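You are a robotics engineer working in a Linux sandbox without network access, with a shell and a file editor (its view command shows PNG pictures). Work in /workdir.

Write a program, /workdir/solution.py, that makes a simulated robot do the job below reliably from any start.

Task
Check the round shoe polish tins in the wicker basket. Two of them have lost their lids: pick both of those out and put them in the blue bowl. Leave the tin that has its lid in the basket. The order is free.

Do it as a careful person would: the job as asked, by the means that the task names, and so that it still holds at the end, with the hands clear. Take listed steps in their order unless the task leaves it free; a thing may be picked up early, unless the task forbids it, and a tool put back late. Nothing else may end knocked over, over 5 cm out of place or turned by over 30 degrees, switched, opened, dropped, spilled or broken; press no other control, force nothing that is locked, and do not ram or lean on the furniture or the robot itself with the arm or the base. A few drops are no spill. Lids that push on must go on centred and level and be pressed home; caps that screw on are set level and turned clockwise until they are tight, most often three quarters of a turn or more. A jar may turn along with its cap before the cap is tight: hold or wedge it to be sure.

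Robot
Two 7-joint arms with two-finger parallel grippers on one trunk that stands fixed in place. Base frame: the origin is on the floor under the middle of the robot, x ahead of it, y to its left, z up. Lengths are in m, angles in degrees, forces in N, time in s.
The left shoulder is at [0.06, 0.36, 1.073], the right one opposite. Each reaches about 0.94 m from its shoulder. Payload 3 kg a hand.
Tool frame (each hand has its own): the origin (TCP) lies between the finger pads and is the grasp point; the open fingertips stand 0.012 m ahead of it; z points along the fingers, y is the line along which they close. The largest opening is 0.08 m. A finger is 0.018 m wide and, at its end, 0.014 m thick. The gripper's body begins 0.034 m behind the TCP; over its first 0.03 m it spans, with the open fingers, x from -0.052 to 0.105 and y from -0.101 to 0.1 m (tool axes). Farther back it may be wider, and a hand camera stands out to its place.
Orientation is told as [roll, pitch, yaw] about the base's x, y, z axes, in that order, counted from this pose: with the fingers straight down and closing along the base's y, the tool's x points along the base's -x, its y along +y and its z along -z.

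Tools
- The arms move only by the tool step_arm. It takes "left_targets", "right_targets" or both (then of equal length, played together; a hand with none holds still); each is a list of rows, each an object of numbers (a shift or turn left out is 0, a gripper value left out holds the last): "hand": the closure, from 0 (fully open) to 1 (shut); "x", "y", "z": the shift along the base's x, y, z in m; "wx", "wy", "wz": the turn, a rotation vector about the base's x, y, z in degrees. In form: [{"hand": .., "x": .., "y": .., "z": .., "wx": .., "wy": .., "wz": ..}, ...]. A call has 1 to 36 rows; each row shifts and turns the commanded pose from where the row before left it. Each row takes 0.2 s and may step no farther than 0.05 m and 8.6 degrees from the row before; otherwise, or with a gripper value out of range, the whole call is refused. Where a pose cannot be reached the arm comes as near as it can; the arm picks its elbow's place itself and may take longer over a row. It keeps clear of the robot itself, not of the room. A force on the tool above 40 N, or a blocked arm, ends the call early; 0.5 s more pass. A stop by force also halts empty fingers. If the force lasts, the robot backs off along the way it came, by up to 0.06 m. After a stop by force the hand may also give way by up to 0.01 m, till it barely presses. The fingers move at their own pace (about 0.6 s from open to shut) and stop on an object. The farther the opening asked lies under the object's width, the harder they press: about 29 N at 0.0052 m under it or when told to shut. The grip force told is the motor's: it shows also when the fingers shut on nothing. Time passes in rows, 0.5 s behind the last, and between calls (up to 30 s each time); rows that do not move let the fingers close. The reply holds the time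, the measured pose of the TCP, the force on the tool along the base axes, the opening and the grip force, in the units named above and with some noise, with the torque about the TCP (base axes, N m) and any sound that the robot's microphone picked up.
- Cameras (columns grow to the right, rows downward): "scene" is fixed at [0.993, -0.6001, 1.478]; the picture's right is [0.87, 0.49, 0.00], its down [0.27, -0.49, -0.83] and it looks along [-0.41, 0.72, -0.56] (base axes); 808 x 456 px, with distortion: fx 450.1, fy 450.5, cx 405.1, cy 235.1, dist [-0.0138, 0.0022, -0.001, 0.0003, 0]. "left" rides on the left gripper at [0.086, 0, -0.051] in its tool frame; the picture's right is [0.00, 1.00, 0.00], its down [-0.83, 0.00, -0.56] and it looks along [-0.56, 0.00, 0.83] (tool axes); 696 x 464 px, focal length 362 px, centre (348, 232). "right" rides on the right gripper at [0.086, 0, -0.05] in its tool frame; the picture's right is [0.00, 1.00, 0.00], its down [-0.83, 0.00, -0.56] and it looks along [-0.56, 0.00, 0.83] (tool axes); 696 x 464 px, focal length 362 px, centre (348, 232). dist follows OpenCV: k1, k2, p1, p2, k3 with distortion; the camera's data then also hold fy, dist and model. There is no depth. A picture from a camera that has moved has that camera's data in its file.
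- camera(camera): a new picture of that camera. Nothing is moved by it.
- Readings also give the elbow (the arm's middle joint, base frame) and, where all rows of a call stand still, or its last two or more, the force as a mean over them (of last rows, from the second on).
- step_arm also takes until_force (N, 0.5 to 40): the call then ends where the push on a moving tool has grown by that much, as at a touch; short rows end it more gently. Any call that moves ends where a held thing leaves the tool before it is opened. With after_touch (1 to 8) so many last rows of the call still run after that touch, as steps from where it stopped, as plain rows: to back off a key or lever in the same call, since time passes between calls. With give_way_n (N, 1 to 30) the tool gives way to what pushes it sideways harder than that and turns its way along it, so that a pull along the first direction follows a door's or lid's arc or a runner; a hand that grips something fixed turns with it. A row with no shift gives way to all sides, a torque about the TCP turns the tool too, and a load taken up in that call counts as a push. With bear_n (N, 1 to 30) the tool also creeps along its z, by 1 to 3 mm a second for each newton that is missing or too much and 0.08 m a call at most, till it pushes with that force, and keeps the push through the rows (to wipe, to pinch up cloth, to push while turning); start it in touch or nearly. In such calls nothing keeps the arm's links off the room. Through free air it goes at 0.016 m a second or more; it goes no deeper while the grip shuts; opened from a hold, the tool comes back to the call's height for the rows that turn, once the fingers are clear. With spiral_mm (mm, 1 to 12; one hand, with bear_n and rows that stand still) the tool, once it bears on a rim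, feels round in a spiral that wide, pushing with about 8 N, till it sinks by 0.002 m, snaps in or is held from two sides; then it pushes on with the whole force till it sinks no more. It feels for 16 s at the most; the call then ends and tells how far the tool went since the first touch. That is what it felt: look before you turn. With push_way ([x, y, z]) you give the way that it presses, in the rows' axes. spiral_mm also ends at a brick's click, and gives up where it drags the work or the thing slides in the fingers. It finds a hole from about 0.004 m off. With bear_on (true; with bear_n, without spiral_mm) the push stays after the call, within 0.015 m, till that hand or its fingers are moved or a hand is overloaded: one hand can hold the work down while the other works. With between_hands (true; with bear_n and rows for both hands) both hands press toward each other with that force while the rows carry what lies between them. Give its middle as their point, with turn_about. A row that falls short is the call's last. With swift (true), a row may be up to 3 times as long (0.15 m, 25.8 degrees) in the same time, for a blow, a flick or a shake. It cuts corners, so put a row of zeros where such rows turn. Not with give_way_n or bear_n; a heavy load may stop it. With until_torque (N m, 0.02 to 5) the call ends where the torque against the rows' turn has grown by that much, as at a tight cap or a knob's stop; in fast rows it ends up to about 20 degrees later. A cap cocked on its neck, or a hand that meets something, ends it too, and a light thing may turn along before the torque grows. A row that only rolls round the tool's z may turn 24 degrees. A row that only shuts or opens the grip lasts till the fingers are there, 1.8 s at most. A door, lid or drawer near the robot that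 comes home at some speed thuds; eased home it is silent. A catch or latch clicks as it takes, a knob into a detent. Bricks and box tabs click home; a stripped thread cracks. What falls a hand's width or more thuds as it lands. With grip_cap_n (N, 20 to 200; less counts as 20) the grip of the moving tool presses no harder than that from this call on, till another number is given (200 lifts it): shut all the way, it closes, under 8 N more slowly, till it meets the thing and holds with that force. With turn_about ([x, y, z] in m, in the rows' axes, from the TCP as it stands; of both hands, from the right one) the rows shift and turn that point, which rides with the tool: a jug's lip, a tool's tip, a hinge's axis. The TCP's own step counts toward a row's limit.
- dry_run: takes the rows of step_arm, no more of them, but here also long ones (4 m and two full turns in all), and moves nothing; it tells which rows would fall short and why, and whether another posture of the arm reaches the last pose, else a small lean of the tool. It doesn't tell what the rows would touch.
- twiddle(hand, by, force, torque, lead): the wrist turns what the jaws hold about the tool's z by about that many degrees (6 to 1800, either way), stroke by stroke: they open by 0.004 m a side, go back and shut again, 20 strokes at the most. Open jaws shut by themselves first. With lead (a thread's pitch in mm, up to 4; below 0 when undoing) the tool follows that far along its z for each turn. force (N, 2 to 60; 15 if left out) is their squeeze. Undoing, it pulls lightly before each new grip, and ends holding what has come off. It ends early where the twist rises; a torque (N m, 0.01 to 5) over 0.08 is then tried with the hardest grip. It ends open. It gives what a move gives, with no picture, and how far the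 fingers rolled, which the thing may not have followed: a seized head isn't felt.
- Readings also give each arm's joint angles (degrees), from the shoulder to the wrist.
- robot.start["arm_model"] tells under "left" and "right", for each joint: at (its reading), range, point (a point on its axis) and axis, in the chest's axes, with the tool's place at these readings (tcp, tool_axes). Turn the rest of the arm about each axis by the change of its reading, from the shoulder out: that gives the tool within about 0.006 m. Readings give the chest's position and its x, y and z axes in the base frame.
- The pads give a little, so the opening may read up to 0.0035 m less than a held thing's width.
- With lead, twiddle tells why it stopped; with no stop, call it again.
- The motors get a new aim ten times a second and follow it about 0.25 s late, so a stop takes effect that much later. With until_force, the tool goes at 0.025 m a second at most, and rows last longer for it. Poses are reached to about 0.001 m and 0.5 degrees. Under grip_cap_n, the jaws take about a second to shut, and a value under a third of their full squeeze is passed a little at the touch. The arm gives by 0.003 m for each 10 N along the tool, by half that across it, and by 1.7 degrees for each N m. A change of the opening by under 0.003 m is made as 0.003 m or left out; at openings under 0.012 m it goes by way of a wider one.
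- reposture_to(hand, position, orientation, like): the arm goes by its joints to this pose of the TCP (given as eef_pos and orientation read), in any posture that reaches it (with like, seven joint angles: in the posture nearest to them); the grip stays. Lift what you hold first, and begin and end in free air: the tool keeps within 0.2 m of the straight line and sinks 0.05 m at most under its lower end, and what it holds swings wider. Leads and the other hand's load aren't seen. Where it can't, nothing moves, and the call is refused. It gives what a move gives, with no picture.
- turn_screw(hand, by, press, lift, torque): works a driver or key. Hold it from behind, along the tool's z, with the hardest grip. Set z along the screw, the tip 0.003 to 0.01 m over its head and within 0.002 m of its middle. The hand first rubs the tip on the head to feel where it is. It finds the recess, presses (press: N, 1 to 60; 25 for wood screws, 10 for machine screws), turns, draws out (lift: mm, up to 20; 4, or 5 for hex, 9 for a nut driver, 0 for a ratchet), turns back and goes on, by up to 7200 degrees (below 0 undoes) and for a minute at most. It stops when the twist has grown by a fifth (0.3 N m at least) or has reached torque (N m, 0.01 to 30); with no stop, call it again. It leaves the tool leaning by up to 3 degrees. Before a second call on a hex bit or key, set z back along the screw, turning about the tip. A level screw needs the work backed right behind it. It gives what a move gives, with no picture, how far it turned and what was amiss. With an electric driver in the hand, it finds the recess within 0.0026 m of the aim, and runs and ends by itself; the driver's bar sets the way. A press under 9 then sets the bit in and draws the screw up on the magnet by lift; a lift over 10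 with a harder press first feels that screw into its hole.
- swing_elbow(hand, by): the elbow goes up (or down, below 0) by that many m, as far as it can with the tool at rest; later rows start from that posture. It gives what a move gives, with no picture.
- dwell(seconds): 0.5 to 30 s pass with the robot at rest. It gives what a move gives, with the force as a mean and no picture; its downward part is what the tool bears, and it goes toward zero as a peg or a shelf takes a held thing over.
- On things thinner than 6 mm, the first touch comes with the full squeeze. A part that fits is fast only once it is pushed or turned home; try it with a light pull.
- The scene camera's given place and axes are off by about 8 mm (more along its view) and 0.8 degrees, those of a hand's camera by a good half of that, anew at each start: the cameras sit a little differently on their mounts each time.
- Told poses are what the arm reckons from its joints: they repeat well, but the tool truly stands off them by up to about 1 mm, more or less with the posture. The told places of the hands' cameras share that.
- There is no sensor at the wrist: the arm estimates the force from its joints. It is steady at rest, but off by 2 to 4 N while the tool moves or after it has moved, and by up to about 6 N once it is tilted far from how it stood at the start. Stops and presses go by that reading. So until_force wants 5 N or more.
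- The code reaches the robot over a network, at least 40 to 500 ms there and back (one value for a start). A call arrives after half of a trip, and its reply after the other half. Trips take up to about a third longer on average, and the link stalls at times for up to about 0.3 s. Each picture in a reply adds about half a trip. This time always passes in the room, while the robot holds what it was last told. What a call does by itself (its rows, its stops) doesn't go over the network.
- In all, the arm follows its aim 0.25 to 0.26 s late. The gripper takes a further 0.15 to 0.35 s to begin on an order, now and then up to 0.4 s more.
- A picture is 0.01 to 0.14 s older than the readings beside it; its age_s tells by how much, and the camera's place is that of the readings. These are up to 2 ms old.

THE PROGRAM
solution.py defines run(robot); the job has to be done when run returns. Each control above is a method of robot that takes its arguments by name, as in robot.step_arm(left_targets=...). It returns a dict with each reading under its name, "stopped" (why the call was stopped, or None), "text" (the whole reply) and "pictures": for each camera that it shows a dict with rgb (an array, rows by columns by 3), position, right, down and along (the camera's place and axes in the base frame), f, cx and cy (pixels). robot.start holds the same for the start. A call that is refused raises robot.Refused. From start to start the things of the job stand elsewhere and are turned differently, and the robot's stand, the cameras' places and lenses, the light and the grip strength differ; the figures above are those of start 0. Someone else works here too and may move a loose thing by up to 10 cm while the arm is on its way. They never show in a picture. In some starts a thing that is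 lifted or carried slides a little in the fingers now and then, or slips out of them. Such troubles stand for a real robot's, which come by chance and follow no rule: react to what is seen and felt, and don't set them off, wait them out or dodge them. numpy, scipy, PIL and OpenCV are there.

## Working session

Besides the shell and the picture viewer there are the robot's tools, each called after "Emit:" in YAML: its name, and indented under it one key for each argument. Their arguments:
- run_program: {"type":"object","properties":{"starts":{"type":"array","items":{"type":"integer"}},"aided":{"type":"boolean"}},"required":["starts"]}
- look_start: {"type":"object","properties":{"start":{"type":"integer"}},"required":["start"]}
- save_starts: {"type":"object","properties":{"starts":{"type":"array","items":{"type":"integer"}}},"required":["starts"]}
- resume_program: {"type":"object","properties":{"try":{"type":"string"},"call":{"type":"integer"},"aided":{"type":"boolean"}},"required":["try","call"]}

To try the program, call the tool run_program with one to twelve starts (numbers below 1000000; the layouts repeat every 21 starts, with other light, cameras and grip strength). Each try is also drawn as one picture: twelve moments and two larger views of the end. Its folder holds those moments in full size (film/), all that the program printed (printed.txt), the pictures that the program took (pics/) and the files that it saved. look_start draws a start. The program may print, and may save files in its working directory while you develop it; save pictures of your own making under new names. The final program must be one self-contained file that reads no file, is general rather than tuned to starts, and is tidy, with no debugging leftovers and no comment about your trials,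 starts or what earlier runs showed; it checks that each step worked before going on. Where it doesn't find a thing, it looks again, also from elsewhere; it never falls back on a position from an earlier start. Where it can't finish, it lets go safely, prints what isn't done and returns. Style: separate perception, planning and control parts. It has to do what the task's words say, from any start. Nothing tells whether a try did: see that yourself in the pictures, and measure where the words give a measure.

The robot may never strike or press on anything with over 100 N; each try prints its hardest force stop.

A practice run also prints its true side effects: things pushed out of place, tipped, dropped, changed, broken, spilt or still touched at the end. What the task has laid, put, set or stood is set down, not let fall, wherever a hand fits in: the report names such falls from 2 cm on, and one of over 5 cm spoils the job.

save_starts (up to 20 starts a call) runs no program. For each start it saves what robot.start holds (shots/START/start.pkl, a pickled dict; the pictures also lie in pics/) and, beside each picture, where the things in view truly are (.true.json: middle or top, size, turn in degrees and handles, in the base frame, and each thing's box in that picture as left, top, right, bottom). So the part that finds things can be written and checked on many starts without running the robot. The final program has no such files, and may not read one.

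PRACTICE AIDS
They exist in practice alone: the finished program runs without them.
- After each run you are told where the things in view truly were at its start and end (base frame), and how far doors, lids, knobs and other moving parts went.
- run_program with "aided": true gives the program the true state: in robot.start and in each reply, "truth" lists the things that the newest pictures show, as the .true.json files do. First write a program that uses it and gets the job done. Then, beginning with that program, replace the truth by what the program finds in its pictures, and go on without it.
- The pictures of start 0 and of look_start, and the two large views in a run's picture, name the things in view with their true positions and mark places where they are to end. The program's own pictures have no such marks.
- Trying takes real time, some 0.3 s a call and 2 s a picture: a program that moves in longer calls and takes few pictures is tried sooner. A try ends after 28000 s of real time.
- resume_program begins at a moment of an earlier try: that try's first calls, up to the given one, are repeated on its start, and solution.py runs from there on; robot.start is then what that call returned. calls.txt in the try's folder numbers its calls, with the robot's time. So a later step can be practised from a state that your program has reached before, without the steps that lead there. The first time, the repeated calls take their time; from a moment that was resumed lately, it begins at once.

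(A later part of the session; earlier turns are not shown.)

View /tmp/m0.jpg

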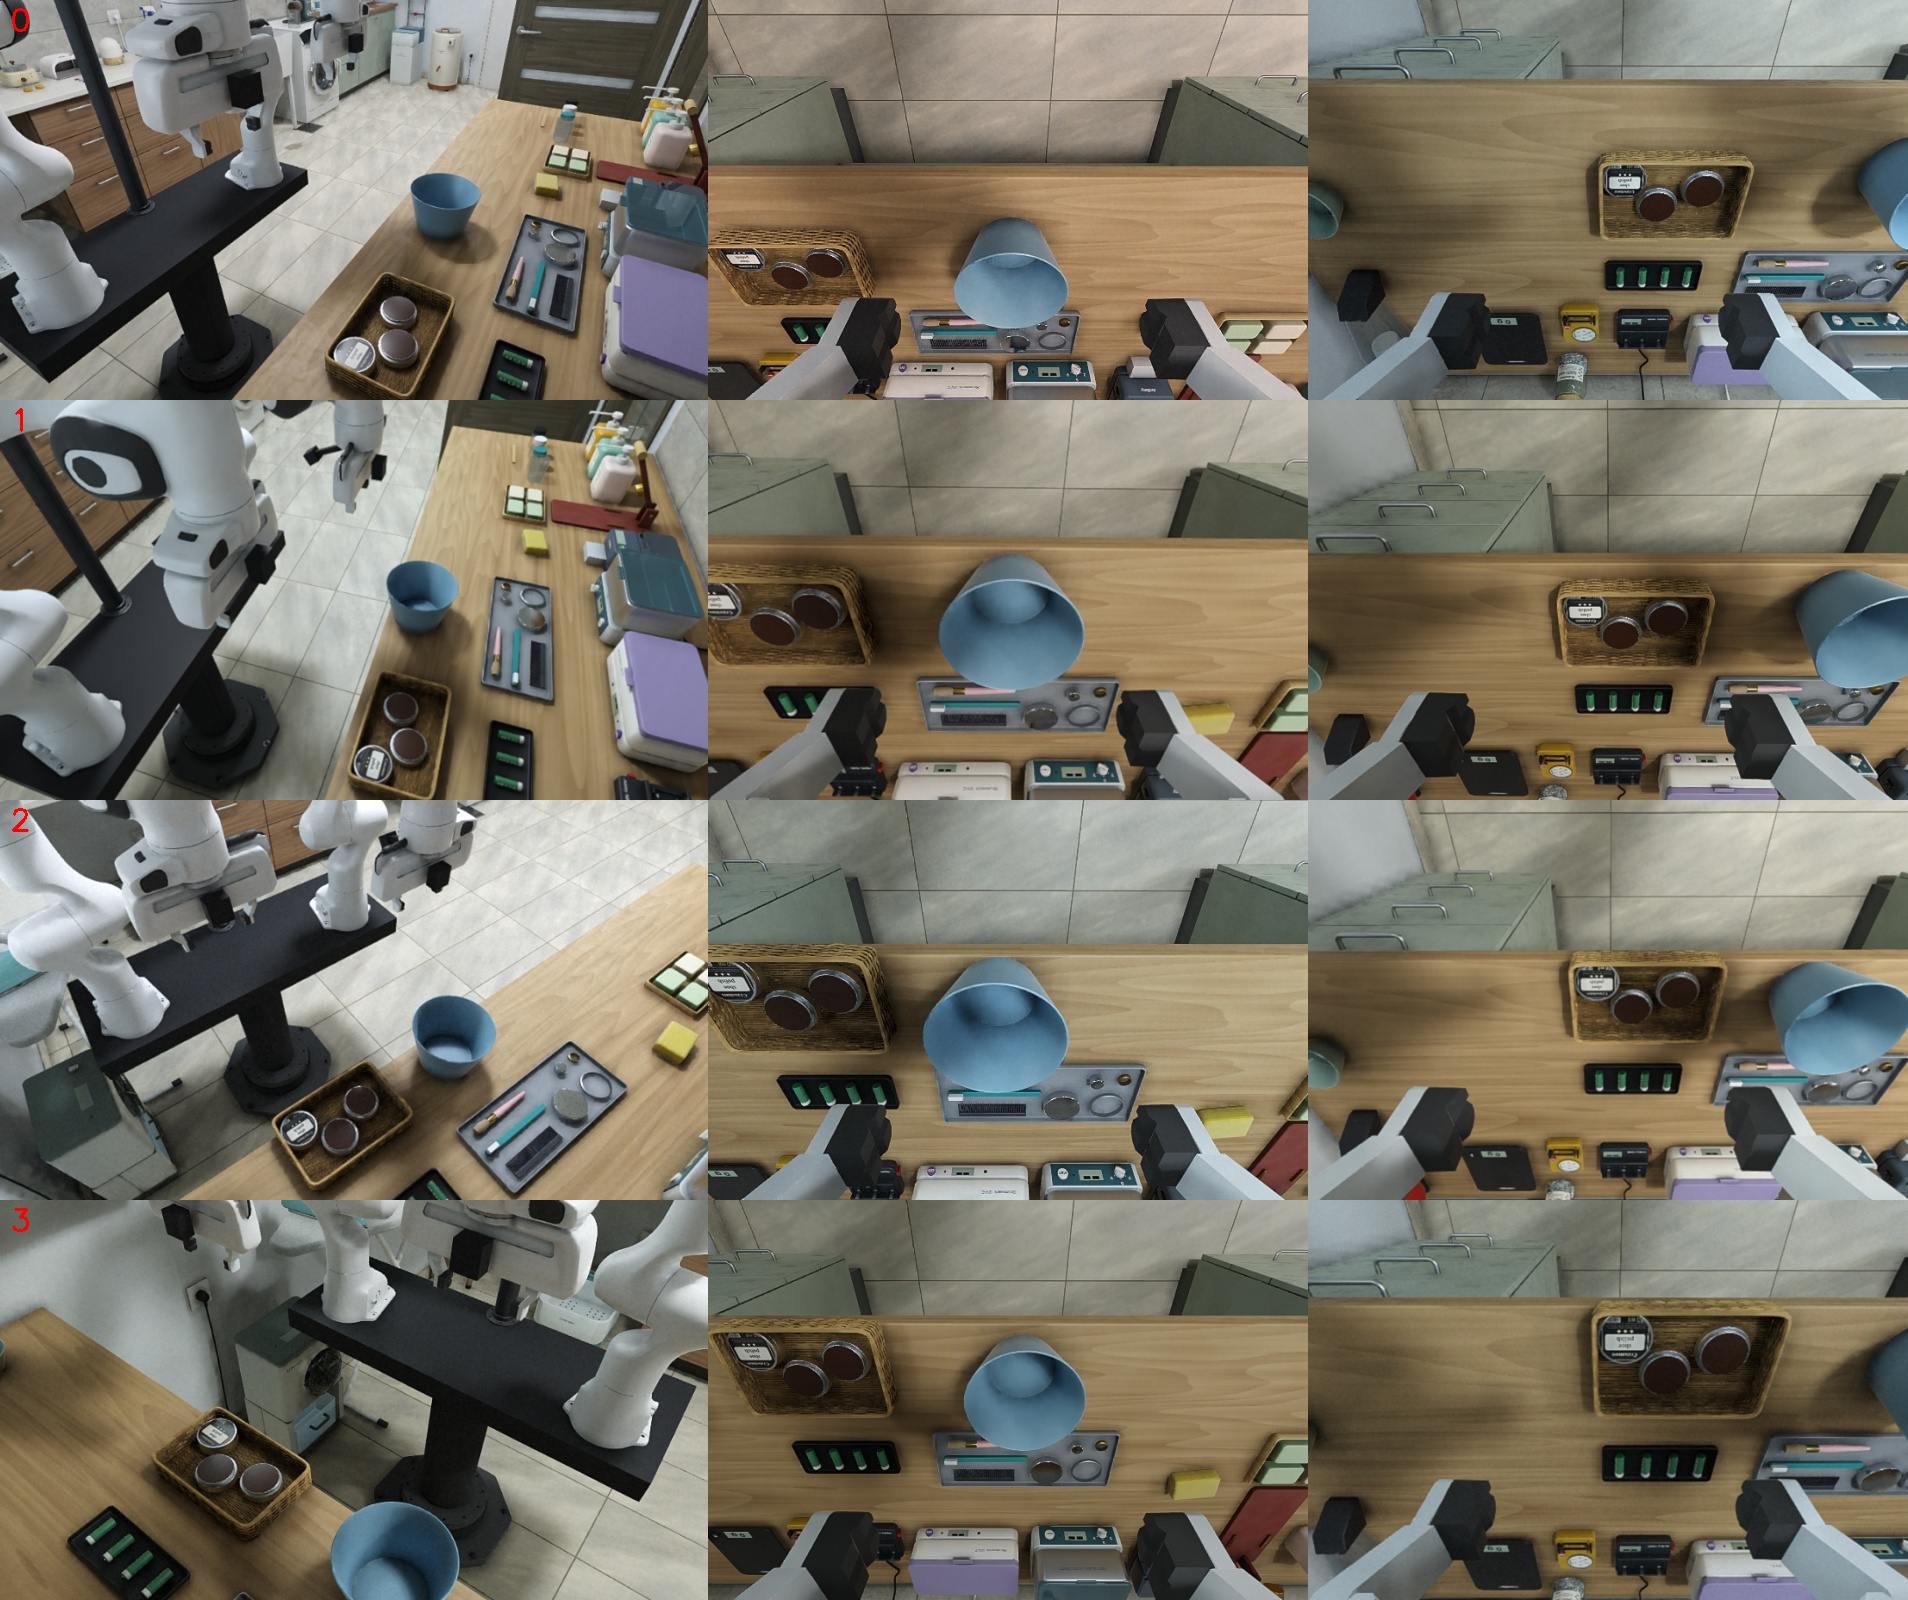

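```bash
cd /workdir; mkdir -p dev; cat > dev/base.py <<'E'
import numpy as np, pickle
from scipy.spatial.transform import Rotation as Rot
R0=np.diag([-1.,1,-1])
class Bot:
    def __init__(s,robot):
        s.r=robot; s.st=dict(robot.start); s.n=0; s.log=[]
    def upd(s,rep):
        for k,v in rep.items():
            if k!='pictures': s.st[k]=v
        return rep
    def pos(s,h): return np.array(s.st[h+'_eef_pos'])
    def rot(s,h): return Rot.from_euler('xyz',s.st[h+'_orientation'],degrees=True).as_matrix()@R0
    def rows(s,h,p,R,step=0.04,ang=8,hand=None):
        d=np.array(p)-s.pos(h); w=Rot.from_matrix(R@s.rot(h).T).as_rotvec(degrees=True)
        n=int(max(1,np.ceil(np.linalg.norm(d)/step),np.ceil(np.linalg.norm(w)/ang)))
        row=dict(zip('x y z wx wy wz'.split(),[float(v)/n for v in [*d,*w]]))
        if hand is not None: row['hand']=hand
        return [dict(row) for _ in range(n)]
    def go(s,h,p,R,step=0.04,hand=None,**k):
        rep=s.upd(s.r.step_arm(**{h+'_targets':s.rows(h,p,R,step,hand=hand)},**k))
        print(h,'go',np.round(p,4),'err',np.round(s.pos(h)-p,4),'ang',round(np.degrees(Rot.from_matrix(R@s.rot(h).T).magnitude()),2),'stop',rep['stopped'],'F',s.st[h+'_wrist_force'],'w',s.st[h+'_grip_width'],'q',s.st[h+'_joint angles'],'t',s.st['clock'],list(rep.get('pictures',{})))
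        return rep
    def grip(s,h,v,**k):
        rep=s.upd(s.r.step_arm(**{h+'_targets':[{'hand':v}]},**k))
        print(h,'grip',v,s.st[h+'_grip_width'],s.st[h+'_finger_force'],s.st[h+'_wrist_force'],rep['stopped'],[l for l in rep['text'].split('\n') if 'ound' in l or 'hud' in l])
        return rep
    def shot(s,c,tag=''):
        rep=s.r.camera(camera=c); s.upd(rep)
        s.log.append(dict(cam=c,tag=tag,pic=rep['pictures'][c],truth=rep.get('truth'),st={k:v for k,v in s.st.items() if k not in('pictures','arm_model')}))
        return rep
    def save(s): pickle.dump(s.log,open('log.pkl','wb'))
def down(yaw,lean=0,az=0):
    ax=np.array([np.sin(np.radians(az)),-np.cos(np.radians(az)),0])
    return Rot.from_rotvec(ax*lean,degrees=True).as_matrix()@Rot.from_euler('z',yaw,degrees=True).as_matrix()@R0
E
cat > dev/exp1.py <<'E'
def run(robot):
    b=Bot(robot)
    T=robot.start['truth']; print(type(T), T if isinstance(T,dict) else T[:2])
    if isinstance(T,dict): T=T['things']
    tins=sorted({tuple(t['centre']) for t in T if t['name']=='brown shoe polish tin'},key=lambda c:-c[1])
    bowl=np.array([t['centre'] for t in T if t['name']=='drip bowl'][0])
    try:
        print(robot.dry_run(right_targets=b.rows('right',[bowl[0],bowl[1],0.99],down(0),step=1,ang=300))['text'])
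        print(robot.dry_run(left_targets=b.rows('left',[tins[0][0],tins[0][1],0.88],down(0),step=1,ang=300))['text'])
        for i,(t,yaw) in enumerate(zip(tins,[-45,12])):
            t=np.array(t)
            rep=b.go('right',[t[0]-0.05,t[1],1.05],down(0)); 
            if i==0: print(rep['text'],rep.keys())
            b.shot('right','over')
            b.go('right',[t[0],t[1],0.93],down(yaw)); b.shot('right','hover')
            b.go('right',[t[0],t[1],0.905],down(yaw)); b.shot('right','low')
            b.go('right',[t[0],t[1],0.882],down(yaw),until_force=6); b.shot('right','at')
            b.grip('right',1); b.shot('right','held')
            b.go('right',[t[0],t[1],0.95],down(yaw)); b.shot('right','up')
            spot=np.array([bowl[0]-0.075,0.035])
            b.go('right',[*spot,0.95],down(60))
            b.go('right',[*spot,0.87],down(60),until_force=6)
            b.grip('right',0)
            b.go('right',[*spot,1.0],down(60)); b.shot('right','left there')
            b.go('right',[0.6,-0.3,1.1],down(0))
            b.go('left',[*spot,1.05],down(-90)); b.shot('left','over')
            b.go('left',[*spot,0.92],down(-90)); b.shot('left','hover')
            b.go('left',[*spot,0.877],down(-90),until_force=6); b.shot('left','at')
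            b.grip('left',1)
            b.go('left',[*spot,1.03],down(-90))
            b.go('left',[*bowl[:2],1.03],down(0)); b.shot('left','bowl')
            b.go('left',[*bowl[:2],0.95],down(0)); b.shot('left','bowl low')
            b.go('left',[*bowl[:2],0.925],down(0),until_force=5); b.shot('scene','touch')
            print(b.grip('left',0)['text'])
            b.go('left',[*bowl[:2],1.05],down(0)); b.shot('left','after')
            b.go('left',[0.6,0.3,1.1],down(0))
    finally:
        b.save()
E
cat dev/base.py dev/exp1.py > solution.py
```

```text
(no output)
```

Emit:
run_program:
  starts: [0]
  aided: true

```text
start 0: the program ran to its end; ended at 117 s after 74 calls; force stops 0; side effects: brown shoe polish tin was let fall 4 cm into its place; picture: runs/002_start0/film.png
truly, at the start (base frame, m): brown shoe polish tin middle [0.806, -0.095, 0.875], turned -90.0 degrees; drip bowl middle [0.777, 0.233, 0.915], turned 155.0 degrees; brown shoe polish tin middle [0.839, -0.17, 0.875], turned -90.0 degrees; black shoe polish tin lid middle [0.783, -0.228, 0.883], turned -90.0 degrees; black shoe polish tin middle [0.783, -0.228, 0.875], turned -90.0 degrees
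truly, at the end (base frame, m): brown shoe polish tin middle [0.784, 0.222, 0.874], turned 108.0 degrees; drip bowl middle [0.78, 0.233, 0.915], turned 156.0 degrees; brown shoe polish tin middle [0.78, 0.237, 0.894], turned 60.0 degrees; black shoe polish tin lid middle [0.783, -0.228, 0.883], turned -90.0 degrees; black shoe polish tin middle [0.783, -0.228, 0.875], turned -90.0 degrees; welcome basket middle [0.821, -0.15, 0.882], turned -90.0 degrees
truly, parts that move: UV steriliser start button slides from 0 (shut) to 2 (open) mm: -0 at the start, -0 to -0 on the way, -0 at the end; battery charger switch turns from -7 (shut) to 7 (open) degrees: -7 at the start, -7 to -7 on the way, -7 at the end; ultrasonic cleaner start button slides from 0 (shut) to 2 (open) mm: -0 at the start, -0 to -0 on the way, -0 at the end; ultrasonic cleaner timer turns from 0 (shut) to 120 (open) degrees: 0 at the start, 0 to 0 on the way, 0 at the end; battery tester spring contact slides from 0 (shut) to 2 (open) mm: -0 at the start, -0 to -0 on the way, -0 at the end
]
left go [0.702 0.035 1.05 ] err [-0.0005 -0.0002 -0.001 ] ang 0.2 stop None F [-0.6, 1.7, 0.6] w 0.08 q [17.8, 33.3, 12.6, 74.9, -7.4, 72.7, -59.4] t 91.6 []
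left go [0.702 0.035 0.92 ] err [-0.0007  0.0001  0.001 ] ang 0.25 stop None F [-0.9, 1.6, 0.5] w 0.08 q [17.6, 39.7, 11.9, 83.7, -8.9, 57.4, -58.2] t 93.9 []
left go [0.702 0.035 0.877] err [ 0.0001  0.0004 -0.0005] ang 0.22 stop None F [0.3, 1.0, 2.7] w 0.08 q [17.8, 43.4, 11.5, 84.2, -9.7, 53.2, -57.9] t 97.2 []
left grip 1 0.0709 28.6 [0.3, 0.9, 2.7] None []
left go [0.702 0.035 1.03 ] err [0.0005 0.0004 0.    ] ang 0.57 stop None F [-0.2, 0.8, 0.0] w 0.0709 q [17.0, 34.3, 13.4, 76.1, -7.7, 70.8, -59.7] t 101.8 []
left go [0.777 0.233 1.03 ] err [ 0.0004 -0.0002  0.0006] ang 0.3 stop None F [0.5, -0.8, -0.9] w 0.0709 q [12.6, 35.6, -3.7, 73.0, 2.2, 71.7, 8.7] t 105.1 []
left go [0.777 0.233 0.95 ] err [-0.0006  0.0004 -0.0001] ang 0.33 stop None F [0.3, -0.2, 1.2] w 0.0709 q [12.6, 39.0, -3.5, 79.3, 2.4, 61.8, 9.1] t 107.3 []
left go [0.777 0.233 0.925] err [0.0006 0.0004 0.0128] ang 0.32 stop stopped in row 1 (left hand): the force on the tool changed by as much as was asked; the commanded pose now lies on the row's line, as far along as the tool got F [0.1, 0.7, 1.5] w 0.0709 q [12.5, 39.9, -3.4, 79.8, 2.4, 60.3, 9.0] t 109.8 []
left grip 0 0.08 0.0 [-1.0, 0.5, 0.1] None []
clock: 111.8
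left_eef_pos: [0.7772, 0.2329, 0.9366]
left_orientation: [0.0, 0.0, 0.2]
left_wrist_force: [-1.0, 0.5, 0.1]
left_mean force: [-0.96, 0.52, 0.19]
left_torque: [-0.21, -0.1, -0.14]
left_grip_width: 0.08
left_finger_force: 0.0
left_joint angles: [12.6, 39.9, -3.4, 79.8, 2.5, 60.3, 9.0]
left_elbow: [0.3209, 0.3069, 1.2621]
right_eef_pos: [0.6008, -0.2992, 1.1004]
right_orientation: [0.0, 0.0, -0.2]
right_wrist_force: [-0.8, -0.8, -0.1]
right_mean force: [-0.77, -0.74, -0.04]
right_torque: [0.2, -0.05, 0.05]
right_grip_width: 0.08
right_finger_force: 0.1
right_joint angles: [0.8, -1.8, 5.6, 116.3, 0.2, 65.5, 6.5]
right_elbow: [0.1321, -0.351, 1.391]
left joints allow a turn about the tool's z of: [240.0, -120.0]
chest position: [-0.0002, -0.0001, 1.073]
chest axes: [[1.0, 0.0, 0.0], [0.0, 1.0, 0.0], [0.0, 0.0, 1.0]]
left go [0.777 0.233 1.05 ] err [-0.0004  0.0002 -0.0003] ang 0.2 stop None F [0.0, 1.2, 0.2] w 0.08 q [12.4, 34.9, -3.4, 71.5, 2.0, 73.8, 9.3] t 113.3 []
left go [0.6 0.3 1.1] err [0.0005 0.     0.0003] ang 0.36 stop None F [-0.3, 0.6, 1.5] w 0.08 q [11.1, -1.9, -4.7, 116.5, -0.1, 65.3, 6.2] t 116.6 []
```

```bash
cd /workdir; ls runs runs/002_start0 runs/002_start0/*/ | head -80; grep -v "^left_\|^right_\|^chest" runs/002_start0/printed.txt | cut -c1-330 | head -70
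```

```text
runs:
002_start0

runs/002_start0:
calls.txt
film
film.png
log.pkl
pics
printed.txt
solution.py

runs/002_start0/film/:
00_0s.png
01_13s.png
02_25s.png
03_36s.png
04_47s.png
05_58s.png
06_64s.png
07_76s.png
08_88s.png
09_100s.png
10_110s.png
11_117s.png

runs/002_start0/pics/:
000_left.json
000_left.png
000_right.json
000_right.png
000_scene.json
000_scene.png
004_right.json
004_right.png
007_right.json
007_right.png
009_right.json
009_right.png
011_right.json
011_right.png
014_right.json
014_right.png
016_right.json
016_right.png
023_right.json
023_right.png
027_left.json
027_left.png
030_left.json
030_left.png
032_left.json
032_left.png
038_left.json
038_left.png
040_left.json
040_left.png
042_scene.json
042_scene.png
045_left.json
045_left.png
049_right.json
049_right.png
052_right.json
052_right.png
054_right.json
054_right.png
056_right.json
056_right.png
059_right.json
059_right.png
061_right.json
061_right.png
068_right.json
068_right.png
072_left.json
072_left.png
075_left.json
075_left.png
077_left.json
<class 'list'> [{'name': 'brown shoe polish tin', 'centre': [0.806, -0.095, 0.875], 'size': [0.072, 0.072, 0.02], 'yaw': -90.0, 'tilt': 0, 'foot_top_z': [0.865, 0.885]}, {'name': 'drip bowl', 'centre': [0.777, 0.233, 0.915], 'size': [0.17, 0.17, 0.111], 'yaw': 155.0, 'tilt': 0, 'foot_top_z': [0.86, 0.971]}]
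right hand would fall short: row 1 (row 1: the arm is stretched; short by 0.225 m and 0.0 degrees; no clear posture reaches the last pose from here)
left hand would fall short: row 1 (row 1: the arm is stretched; short by 0.09 m and 0.0 degrees; no clear posture reaches the last pose from here)
right go [ 0.756 -0.095  1.05 ] err [ 0.     -0.0003 -0.0002] ang 0.0 stop None F [0.1, -1.4, 0.2] w 0.08 q [15.6, 39.6, 8.2, 64.0, -5.3, 76.8, 23.2] t 3.5 []
clock: 3.5
right joints allow a turn about the tool's z of: [100.0, -240.0]
right go [ 0.806 -0.095  0.93 ] err [-0.001   0.0006 -0.0005] ang 0.0 stop None F [0.6, -0.3, 0.8] w 0.08 q [19.4, 58.0, 0.4, 49.1, -0.4, 72.9, 64.8] t 6.4 []
right go [ 0.806 -0.095  0.905] err [ 0.0003 -0.0007  0.0004] ang 0.1 stop None F [0.9, 0.0, -0.7] w 0.08 q [19.3, 59.4, 0.4, 50.2, -0.4, 70.5, 64.6] t 8.3 []
right go [ 0.806 -0.095  0.882] err [ 0.0005  0.001  -0.0001] ang 0.14 stop None F [-0.5, 0.3, 1.4] w 0.08 q [19.4, 61.2, 0.4, 50.3, -0.4, 68.4, 64.7] t 10.8 []
right grip 1 0.071 28.7 [-0.5, 0.3, 1.4] None []
right go [ 0.806 -0.095  0.95 ] err [-0.0005 -0.0015 -0.0009] ang 0.1 stop None F [-0.8, -1.0, -0.6] w 0.071 q [19.4, 57.3, 0.3, 47.5, -0.3, 75.2, 64.5] t 15.3 []
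right go [0.702 0.035 0.95 ] err [0.0002 0.0008 0.002 ] ang 0.57 stop None F [1.0, -1.0, -0.7] w 0.071 q [20.1, 46.4, 17.7, 68.4, -14.1, 67.3, -21.4] t 19.7 []
right go [0.702 0.035 0.87 ] err [0.0003 0.0001 0.0074] ang 0.51 stop stopped in row 3 (right hand): the force on the tool changed by as much as was asked; the commanded pose now lies on the row's line, as far along as the tool got F [-0.8, 0.6, 0.7] w 0.071 q [20.1, 51.4, 16.9, 70.9, -14.9, 59.8, -21.9] t 23.9 []
right grip 0 0.08 0.0 [-0.9, 0.5, 0.7] None []
right go [0.702 0.035 1.   ] err [-0.0005  0.0003  0.    ] ang 0.24 stop None F [-0.5, -0.5, -0.8] w 0.08 q [20.3, 43.9, 17.9, 65.4, -13.1, 72.4, -22.5] t 27.0 []
right go [ 0.6 -0.3  1.1] err [-0.001  -0.0001 -0.0003] ang 0.25 stop None F [0.0, 0.7, -0.2] w 0.08 q [0.7, -2.1, 5.5, 116.7, 0.5, 65.4, 6.1] t 30.5 []
left go [0.702 0.035 1.05 ] err [ 0.0005 -0.0003  0.0002] ang 0.36 stop None F [-0.6, 0.5, 1.7] w 0.08 q [15.5, 34.0, 16.0, 74.0, -9.5, 73.3, -58.7] t 33.9 []
left go [0.702 0.035 0.92 ] err [ 0.0004 -0.0005  0.0007] ang 0.24 stop None F [-0.8, 0.8, 0.7] w 0.08 q [15.4, 40.2, 14.8, 83.3, -11.3, 57.6, -57.2] t 36.2 []
left go [0.702 0.035 0.877] err [-0.0002  0.0007 -0.0006] ang 0.64 stop None F [-0.9, 0.4, -0.1] w 0.08 q [15.5, 43.8, 14.4, 84.1, -11.7, 53.7, -56.6] t 39.6 []
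left grip 1 0.0702 28.7 [-0.8, 0.4, -0.2] None []
left go [0.702 0.035 1.03 ] err [-0.     -0.0002  0.0003] ang 0.37 stop None F [-0.5, 0.5, -1.5] w 0.0702 q [15.2, 34.4, 16.2, 76.3, -9.8, 70.8, -58.2] t 43.8 []
left go [0.777 0.233 1.03 ] err [ 0.0003 -0.0003  0.0003] ang 0.14 stop None F [0.4, 0.7, 0.8] w 0.0702 q [10.8, 35.4, -1.1, 73.5, 0.5, 71.1, 9.8] t 47.1 []
left go [0.777 0.233 0.95 ] err [0.0006 0.0004 0.0012] ang 0.51 stop None F [0.6, 1.6, 0.7] w 0.0702 q [10.8, 38.9, -1.0, 79.4, 0.5, 61.5, 10.1] t 49.3 []
left go [0.777 0.233 0.925] err [-0.0001  0.0003  0.0113] ang 0.22 stop stopped in row 1 (left hand): the force on the tool changed by as much as was asked; the commanded pose now lies on the row's line, as far along as the tool got F [0.7, 0.8, 0.6] w 0.0702 q [10.6, 39.8, -0.8, 80.2, 0.6, 59.9, 9.6] t 51.9 []
left grip 0 0.08 0.0 [0.8, 0.5, 2.5] None []
clock: 54.0
left joints allow a turn about the tool's z of: [240.0, -120.0]
left go [0.777 0.233 1.05 ] err [-0.0001  0.0002 -0.0004] ang 0.41 stop None F [0.6, 0.9, 0.2] w 0.08 q [10.7, 35.1, -0.9, 71.0, 0.4, 74.1, 10.2] t 55.6 []
left go [0.6 0.3 1.1] err [-0.0006  0.0002  0.0001] ang 0.41 stop None F [0.5, -0.1, -0.3] w 0.08 q [8.4, -1.8, -2.1, 116.3, 0.2, 65.8, 6.0] t 58.2 []
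right go [ 0.789 -0.17   1.05 ] err [ 0.0003 -0.0004  0.0011] ang 0.2 stop None F [-0.7, -0.7, 0.0] w 0.08 q [10.0, 42.6, 7.7, 58.6, -5.2, 79.3, 16.7] t 60.4 []
right go [ 0.839 -0.17   0.93 ] err [ 0.0001 -0.0001 -0.0007] ang 0.14 stop None F [-0.6, 0.0, -0.7] w 0.08 q [10.7, 64.6, 8.0, 37.5, -7.3, 78.1, 3.6] t 63.5 []
right go [ 0.839 -0.17   0.905] err [-0.0006 -0.0002 -0.0007] ang 0.14 stop None F [-0.1, -0.8, 0.3] w 0.08 q [10.4, 64.7, 7.9, 41.1, -7.3, 74.4, 3.8] t 66.0 []
right go [ 0.839 -0.17   0.882] err [-0.0005  0.0001 -0.0003] ang 0.14 stop None F [-0.6, -1.2, 0.3] w 0.08 q [10.4, 66.2, 7.8, 41.6, -7.3, 72.4, 3.8] t 68.5 []
right grip 1 0.0701 29.4 [-0.6, -1.2, -0.3] None []
right go [ 0.839 -0.17   0.95 ] err [0.0003 0.0003 0.0007] ang 0.2 stop None F [0.6, -0.2, -0.9] w 0.0701 q [11.7, 68.5, 7.4, 27.2, -7.1, 84.5, 3.1] t 73.1 []
right go [0.702 0.035 0.95 ] err [ 0.0002 -0.0008 -0.0003] ang 0.22 stop None F [-0.2, -1.5, -0.4] w 0.0701 q [19.7, 46.2, 17.9, 69.3, -13.8, 66.4, -22.2] t 76.3 []
right go [0.702 0.035 0.87 ] err [0.0001 0.     0.0071] ang 0.2 stop stopped in row 2 (right hand): the force on the tool changed by as much as was asked; the commanded pose now lies on the row's line, as far along as the tool got F [-0.9, 0.0, 0.8] w 0.0701 q [20.3, 51.2, 16.6, 71.3, -15.2, 59.5, -21.2] t 80.5 []
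right grip 0 0.08 0.1 [-1.4, 0.0, 0.5] None []
right go [0.702 0.035 1.   ] err [-0.0003  0.0004 -0.0002] ang 0.2 stop None F [1.5, -0.3, -0.6] w 0.08 q [20.4, 44.0, 17.9, 65.4, -13.1, 72.4, -22.6] t 83.8 []
right go [ 0.6 -0.3  1.1] err [0.0008 0.0006 0.0005] ang 0.2 stop None F [-1.2, -1.2, -1.0] w 0.08 q [0.8, -1.8, 5.5, 116.3, 0.2, 65.5, 6.4] t 88.1 []
left go [0.702 0.035 1.05 ] err [-0.0005 -0.0002 -0.001 ] ang 0.2 stop None F [-0.6, 1.7, 0.6] w 0.08 q [17.8, 33.3, 12.6, 74.9, -7.4, 72.7, -59.4] t 91.6 []
left go [0.702 0.035 0.92 ] err [-0.0007  0.0001  0.001 ] ang 0.25 stop None F [-0.9, 1.6, 0.5] w 0.08 q [17.6, 39.7, 11.9, 83.7, -8.9, 57.4, -58.2] t 93.9 []
left go [0.702 0.035 0.877] err [ 0.0001  0.0004 -0.0005] ang 0.22 stop None F [0.3, 1.0, 2.7] w 0.08 q [17.8, 43.4, 11.5, 84.2, -9.7, 53.2, -57.9] t 97.2 []
left grip 1 0.0709 28.6 [0.3, 0.9, 2.7] None []
left go [0.702 0.035 1.03 ] err [0.0005 0.0004 0.    ] ang 0.57 stop None F [-0.2, 0.8, 0.0] w 0.0709 q [17.0, 34.3, 13.4, 76.1, -7.7, 70.8, -59.7] t 101.8 []
left go [0.777 0.233 1.03 ] err [ 0.0004 -0.0002  0.0006] ang 0.3 stop None F [0.5, -0.8, -0.9] w 0.0709 q [12.6, 35.6, -3.7, 73.0, 2.2, 71.7, 8.7] t 105.1 []
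left go [0.777 0.233 0.95 ] err [-0.0006  0.0004 -0.0001] ang 0.33 stop None F [0.3, -0.2, 1.2] w 0.0709 q [12.6, 39.0, -3.5, 79.3, 2.4, 61.8, 9.1] t 107.3 []
left go [0.777 0.233 0.925] err [0.0006 0.0004 0.0128] ang 0.32 stop stopped in row 1 (left hand): the force on the tool changed by as much as was asked; the commanded pose now lies on the row's line, as far along as the tool got F [0.1, 0.7, 1.5] w 0.0709 q [12.5, 39.9, -3.4, 79.8, 2.4, 60.3, 9.0] t 109.8 []
left grip 0 0.08 0.0 [-1.0, 0.5, 0.1] None []
clock: 111.8
left joints allow a turn about the tool's z of: [240.0, -120.0]
left go [0.777 0.233 1.05 ] err [-0.0004  0.0002 -0.0003] ang 0.2 stop None F [0.0, 1.2, 0.2] w 0.08 q [12.4, 34.9, -3.4, 71.5, 2.0, 73.8, 9.3] t 113.3 []
left go [0.6 0.3 1.1] err [0.0005 0.     0.0003] ang 0.36 stop None F [-0.3, 0.6, 1.5] w 0.08 q [11.1, -1.9, -4.7, 116.5, -0.1, 65.3, 6.2] t 116.6 []
```

View /workdir/runs/002_start0/film.png

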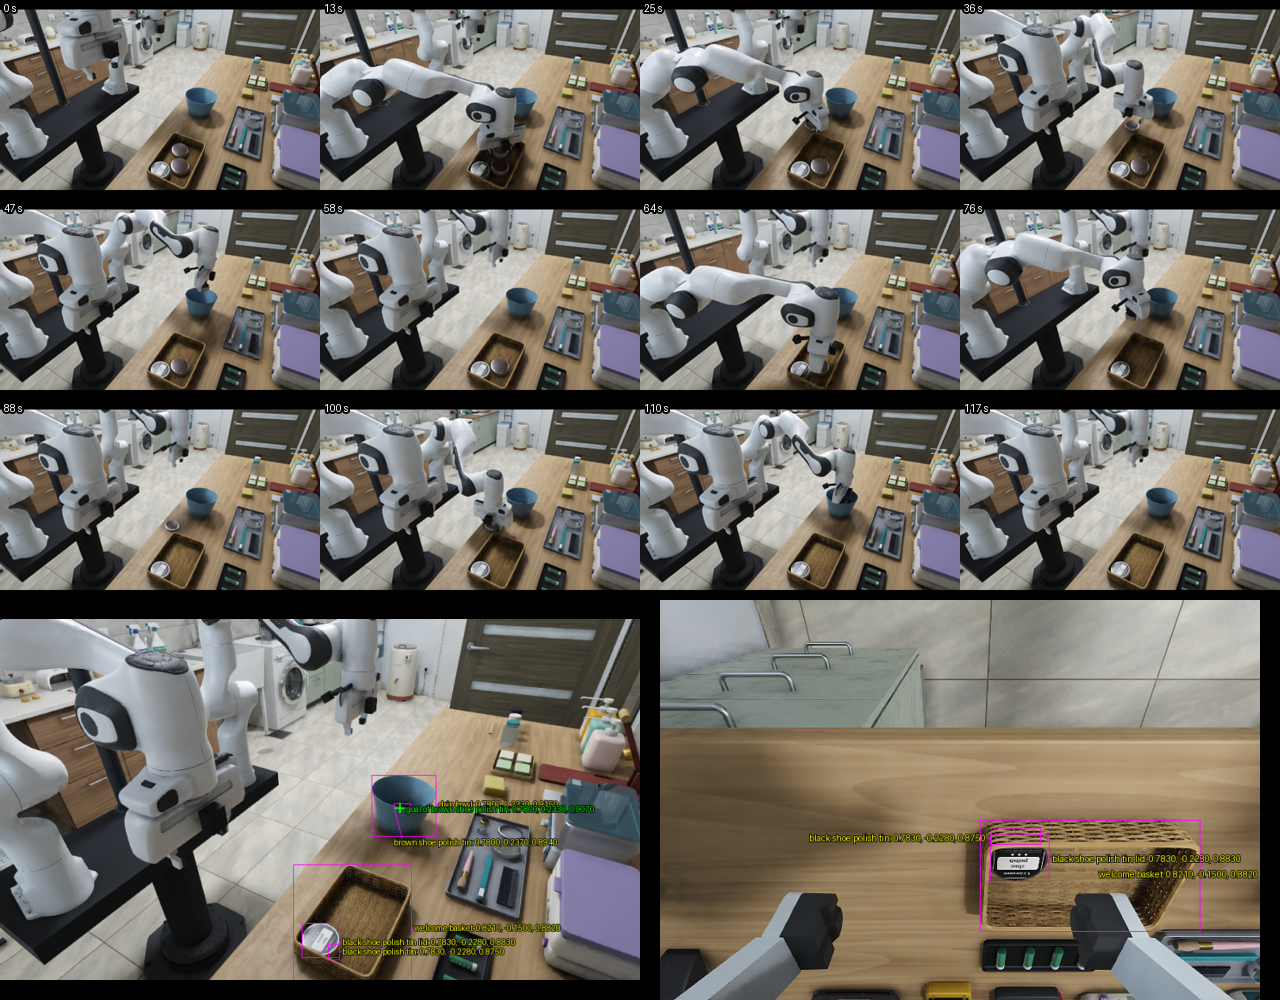

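```bash
cd /workdir; cat > dev/grid.py <<'E'
import cv2,sys,numpy as np
out=sys.argv[1]; cols=int(sys.argv[2]); sc=float(sys.argv[3]); fs=sys.argv[4:]
ims=[]
for f in fs:
    i=cv2.imread(f); i=cv2.resize(i,(int(696*sc),int(464*sc)),interpolation=cv2.INTER_AREA); cv2.putText(i,'/'.join(f.split('/')[-3:]).replace('pics/','')[-26:],(4,14),0,0.45,(0,255,255),1); ims.append(i)
while len(ims)%cols: ims.append(ims[0]*0)
cv2.imwrite(out,np.vstack([np.hstack(ims[i:i+cols]) for i in range(0,len(ims),cols)]))
E
P=runs/002_start0/pics; python3 dev/grid.py /tmp/g.jpg 3 0.9 $P/{004_right,007_right,009_right,011_right,016_right,030_left,038_left,042_scene,045_left}.png; cat runs/002_start0/calls.txt | sed -n 30,48p | cut -c1-200
python3 - <<'E'
import pickle
L=pickle.load(open('/workdir/runs/002_start0/log.pkl','rb'))
for l in L:
    print(l['cam'],l['tag'],l['st'][l['cam']+'_eef_pos'] if l['cam']!='scene' else '',[(t['name'][:5],t['centre'],t['tilt']) for t in l['truth'] or [] if t['name'][:5] in('brown','drip ')])
E
```

```text
30 47.5 s camera
31 49.3 s step_arm
32 49.7 s camera
33 51.9 s step_arm
34 52.3 s camera
35 54.0 s step_arm
36 55.6 s step_arm
37 56.0 s camera
38 58.2 s step_arm
39 60.4 s step_arm
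40 60.8 s camera
41 63.5 s step_arm
42 63.9 s camera
43 66.0 s step_arm
44 66.5 s camera
45 68.5 s step_arm
46 68.9 s camera
47 71.1 s step_arm
48 71.6 s camera
right over [0.756, -0.0953, 1.0498] [('brown', [0.806, -0.095, 0.875], 0), ('drip ', [0.777, 0.233, 0.915], 0), ('brown', [0.839, -0.17, 0.875], 0)]
right hover [0.805, -0.0944, 0.9295] [('brown', [0.806, -0.095, 0.875], 0), ('drip ', [0.777, 0.233, 0.915], 0), ('brown', [0.839, -0.17, 0.875], 0)]
right low [0.8063, -0.0957, 0.9054] [('brown', [0.806, -0.095, 0.875], 0), ('drip ', [0.777, 0.233, 0.915], 0), ('brown', [0.839, -0.17, 0.875], 0)]
right at [0.8065, -0.094, 0.8819] [('brown', [0.806, -0.095, 0.875], 0), ('drip ', [0.777, 0.233, 0.915], 0), ('brown', [0.839, -0.17, 0.875], 0)]
right held [0.8064, -0.094, 0.8821] [('brown', [0.807, -0.095, 0.875], 0), ('drip ', [0.777, 0.233, 0.915], 0), ('brown', [0.839, -0.17, 0.875], 0)]
right up [0.8055, -0.0965, 0.9491] [('brown', [0.806, -0.096, 0.942], 0), ('drip ', [0.777, 0.233, 0.915], 0), ('brown', [0.839, -0.17, 0.875], 0)]
right left there [0.7015, 0.0353, 1.0] [('brown', [0.703, 0.035, 0.87], 0), ('drip ', [0.777, 0.233, 0.915], 0), ('brown', [0.839, -0.17, 0.875], 0)]
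left over [0.7025, 0.0347, 1.0502] [('brown', [0.703, 0.035, 0.87], 0), ('drip ', [0.777, 0.233, 0.915], 0), ('brown', [0.839, -0.17, 0.875], 0)]
left hover [0.7024, 0.0345, 0.9207] [('brown', [0.703, 0.035, 0.87], 0), ('drip ', [0.777, 0.233, 0.915], 0), ('brown', [0.839, -0.17, 0.875], 0)]
left at [0.7018, 0.0357, 0.8764] [('brown', [0.703, 0.035, 0.87], 0), ('drip ', [0.777, 0.233, 0.915], 0), ('brown', [0.839, -0.17, 0.875], 0)]
left bowl [0.7773, 0.2327, 1.0303] [('brown', [0.778, 0.233, 1.024], 1), ('drip ', [0.777, 0.233, 0.915], 0), ('brown', [0.839, -0.17, 0.875], 0)]
left bowl low [0.7776, 0.2334, 0.9512] [('brown', [0.778, 0.234, 0.944], 1), ('drip ', [0.777, 0.233, 0.915], 0), ('brown', [0.839, -0.17, 0.875], 0)]
scene touch  [('brown', [0.778, 0.233, 0.93], 0), ('drip ', [0.778, 0.233, 0.915], 0), ('brown', [0.839, -0.17, 0.875], 0)]
left after [0.7769, 0.2332, 1.0496] [('brown', [0.784, 0.222, 0.874], 0), ('drip ', [0.779, 0.234, 0.915], 0), ('brown', [0.839, -0.17, 0.875], 0)]
right over [0.7893, -0.1704, 1.0511] [('brown', [0.784, 0.222, 0.874], 0), ('drip ', [0.779, 0.234, 0.915], 0), ('brown', [0.839, -0.17, 0.875], 0)]
right hover [0.8391, -0.1701, 0.9293] [('brown', [0.784, 0.222, 0.874], 0), ('drip ', [0.779, 0.234, 0.915], 0), ('brown', [0.839, -0.17, 0.875], 0)]
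right low [0.8384, -0.1702, 0.9043] [('brown', [0.784, 0.222, 0.874], 0), ('drip ', [0.779, 0.234, 0.915], 0), ('brown', [0.839, -0.17, 0.875], 0)]
right at [0.8385, -0.1699, 0.8817] [('brown', [0.784, 0.222, 0.874], 0), ('drip ', [0.779, 0.234, 0.915], 0), ('brown', [0.839, -0.17, 0.875], 0)]
right held [0.8385, -0.1699, 0.8816] [('brown', [0.784, 0.222, 0.874], 0), ('drip ', [0.779, 0.234, 0.915], 0), ('brown', [0.839, -0.17, 0.875], 0)]
right up [0.8393, -0.1697, 0.9507] [('brown', [0.784, 0.222, 0.874], 0), ('drip ', [0.779, 0.234, 0.915], 0), ('brown', [0.839, -0.17, 0.944], 0)]
right left there [0.7017, 0.0354, 0.9998] [('brown', [0.784, 0.222, 0.874], 0), ('drip ', [0.779, 0.234, 0.915], 0), ('brown', [0.703, 0.035, 0.87], 0)]
left over [0.7015, 0.0348, 1.049] [('brown', [0.784, 0.222, 0.874], 0), ('drip ', [0.779, 0.234, 0.915], 0), ('brown', [0.703, 0.035, 0.87], 0)]
left hover [0.7013, 0.0351, 0.921] [('brown', [0.784, 0.222, 0.874], 0), ('drip ', [0.779, 0.234, 0.915], 0), ('brown', [0.703, 0.035, 0.87], 0)]
left at [0.7021, 0.0354, 0.8765] [('brown', [0.784, 0.222, 0.874], 0), ('drip ', [0.779, 0.234, 0.915], 0), ('brown', [0.703, 0.035, 0.87], 0)]
left bowl [0.7774, 0.2328, 1.0306] [('brown', [0.784, 0.222, 0.874], 0), ('drip ', [0.779, 0.234, 0.915], 0), ('brown', [0.779, 0.233, 1.023], 0)]
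left bowl low [0.7764, 0.2334, 0.9499] [('brown', [0.784, 0.222, 0.874], 0), ('drip ', [0.779, 0.234, 0.915], 0), ('brown', [0.778, 0.234, 0.943], 0)]
scene touch  [('brown', [0.784, 0.222, 0.874], 0), ('drip ', [0.78, 0.233, 0.915], 0), ('brown', [0.778, 0.233, 0.93], 0)]
left after [0.7766, 0.2332, 1.0497] [('brown', [0.784, 0.222, 0.874], 0), ('drip ', [0.78, 0.233, 0.915], 0), ('brown', [0.78, 0.237, 0.894], 0)]
```

View /tmp/g.jpg

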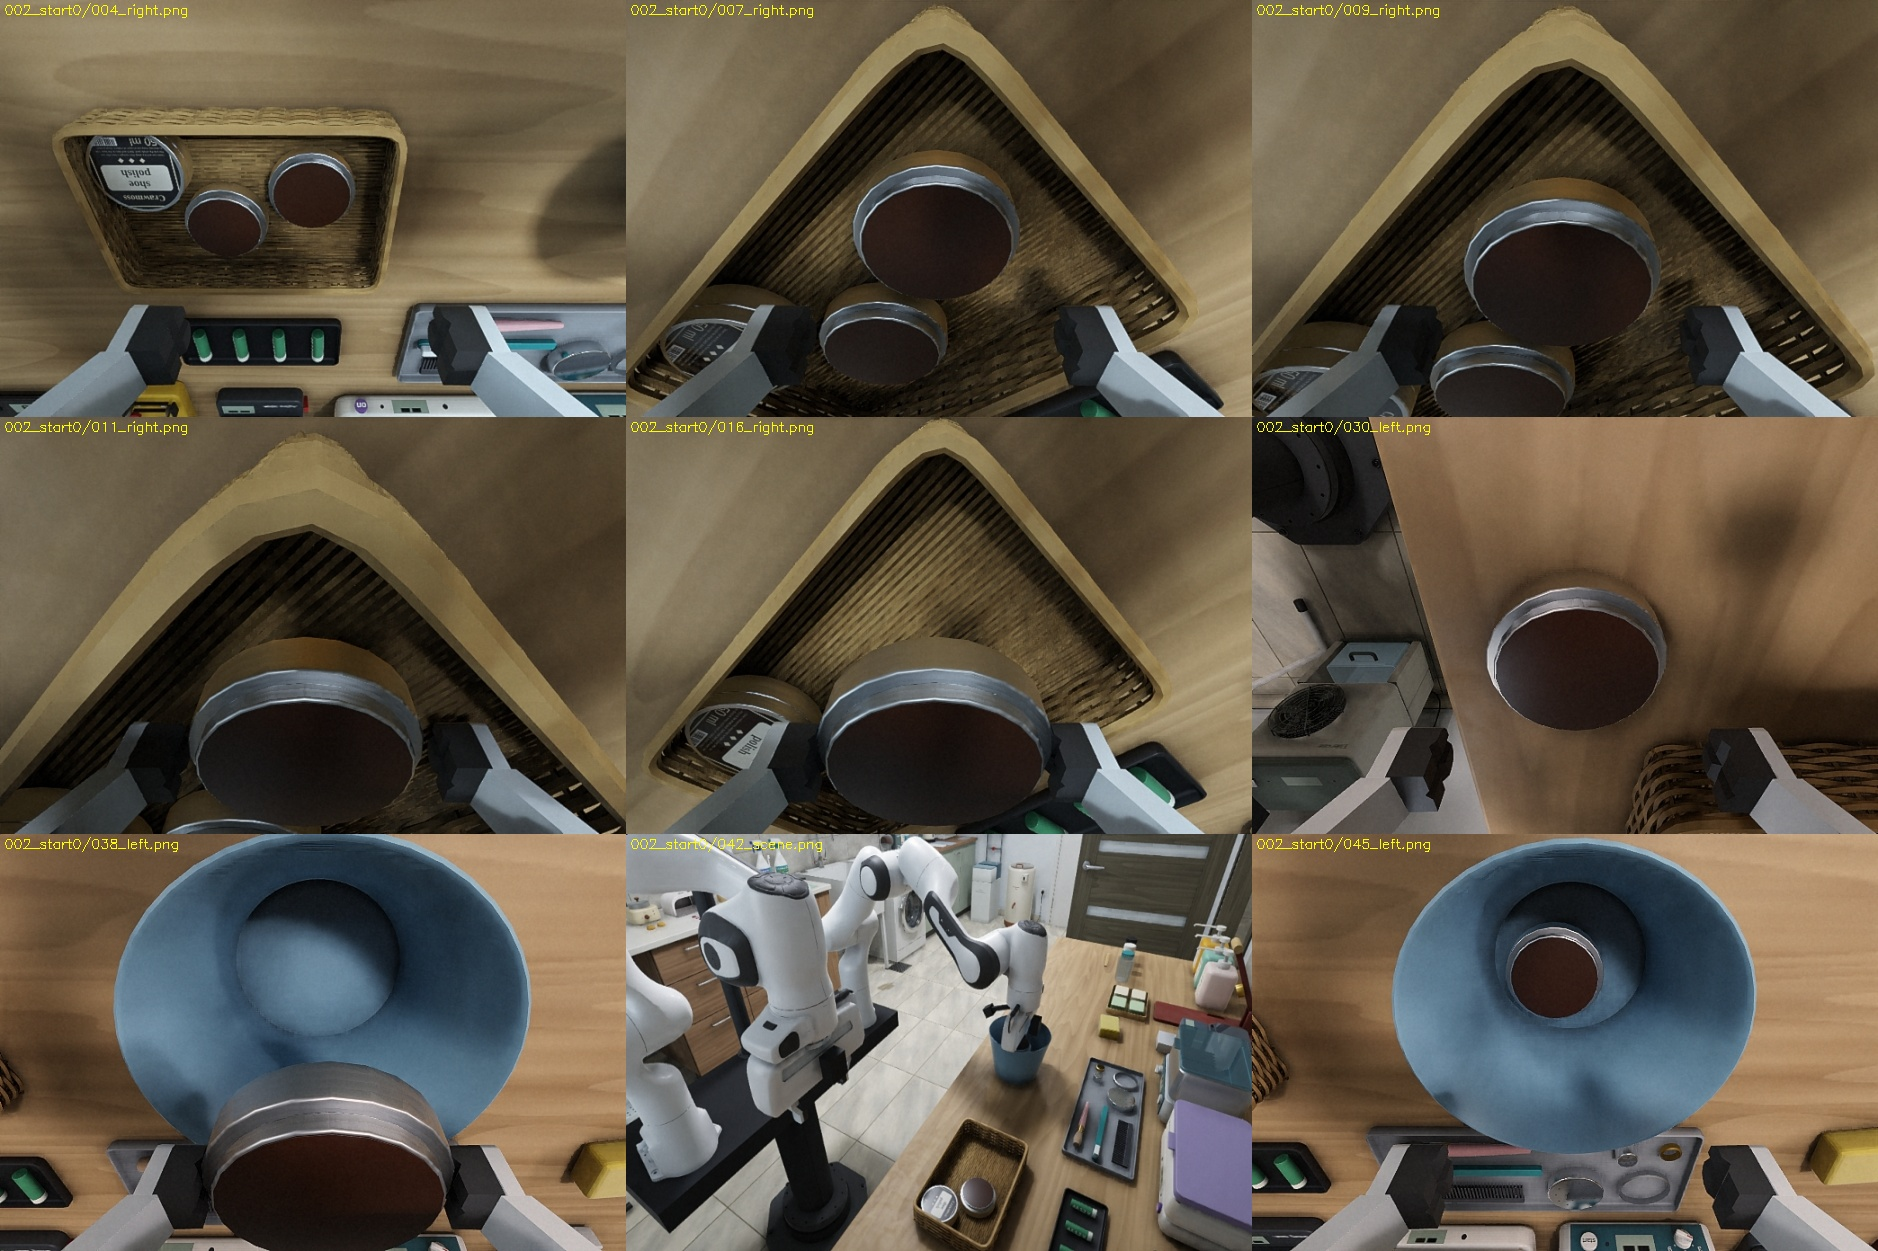

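```bash
cd /workdir; cat > solution.py <<'E'
def run(robot):
    robot.dwell(seconds=1)
E
```

```text
(no output)
```

Emit:
resume_program:
  try: "002_start0"
  call: 38
  aided: true

```text
start 0: the program ran to its end; ended at 60 s after 1 calls; force stops 0; side effects: brown shoe polish tin was let fall 4 cm into its place; picture: runs/003_start0/film.png
truly, at the start (base frame, m): brown shoe polish tin middle [0.806, -0.095, 0.875], turned -90.0 degrees; drip bowl middle [0.777, 0.233, 0.915], turned 155.0 degrees; brown shoe polish tin middle [0.839, -0.17, 0.875], turned -90.0 degrees; black shoe polish tin lid middle [0.783, -0.228, 0.883], turned -90.0 degrees; black shoe polish tin middle [0.783, -0.228, 0.875], turned -90.0 degrees
truly, at the end (base frame, m): brown shoe polish tin middle [0.784, 0.222, 0.874], turned 108.0 degrees; drip bowl middle [0.779, 0.234, 0.915], turned 156.0 degrees; brown shoe polish tin middle [0.839, -0.17, 0.875], turned -90.0 degrees; black shoe polish tin lid middle [0.783, -0.228, 0.883], turned -90.0 degrees; black shoe polish tin middle [0.783, -0.228, 0.875], turned -90.0 degrees; welcome basket middle [0.821, -0.15, 0.882], turned -90.0 degrees
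truly, parts that move: UV steriliser start button slides from 0 (shut) to 2 (open) mm: -0 at the start, -0 to -0 on the way, -0 at the end; battery charger switch turns from -7 (shut) to 7 (open) degrees: -7 at the start, -7 to -7 on the way, -7 at the end; ultrasonic cleaner start button slides from 0 (shut) to 2 (open) mm: -0 at the start, -0 to -0 on the way, -0 at the end; ultrasonic cleaner timer turns from 0 (shut) to 120 (open) degrees: 0 at the start, 0 to 0 on the way, 0 at the end
```

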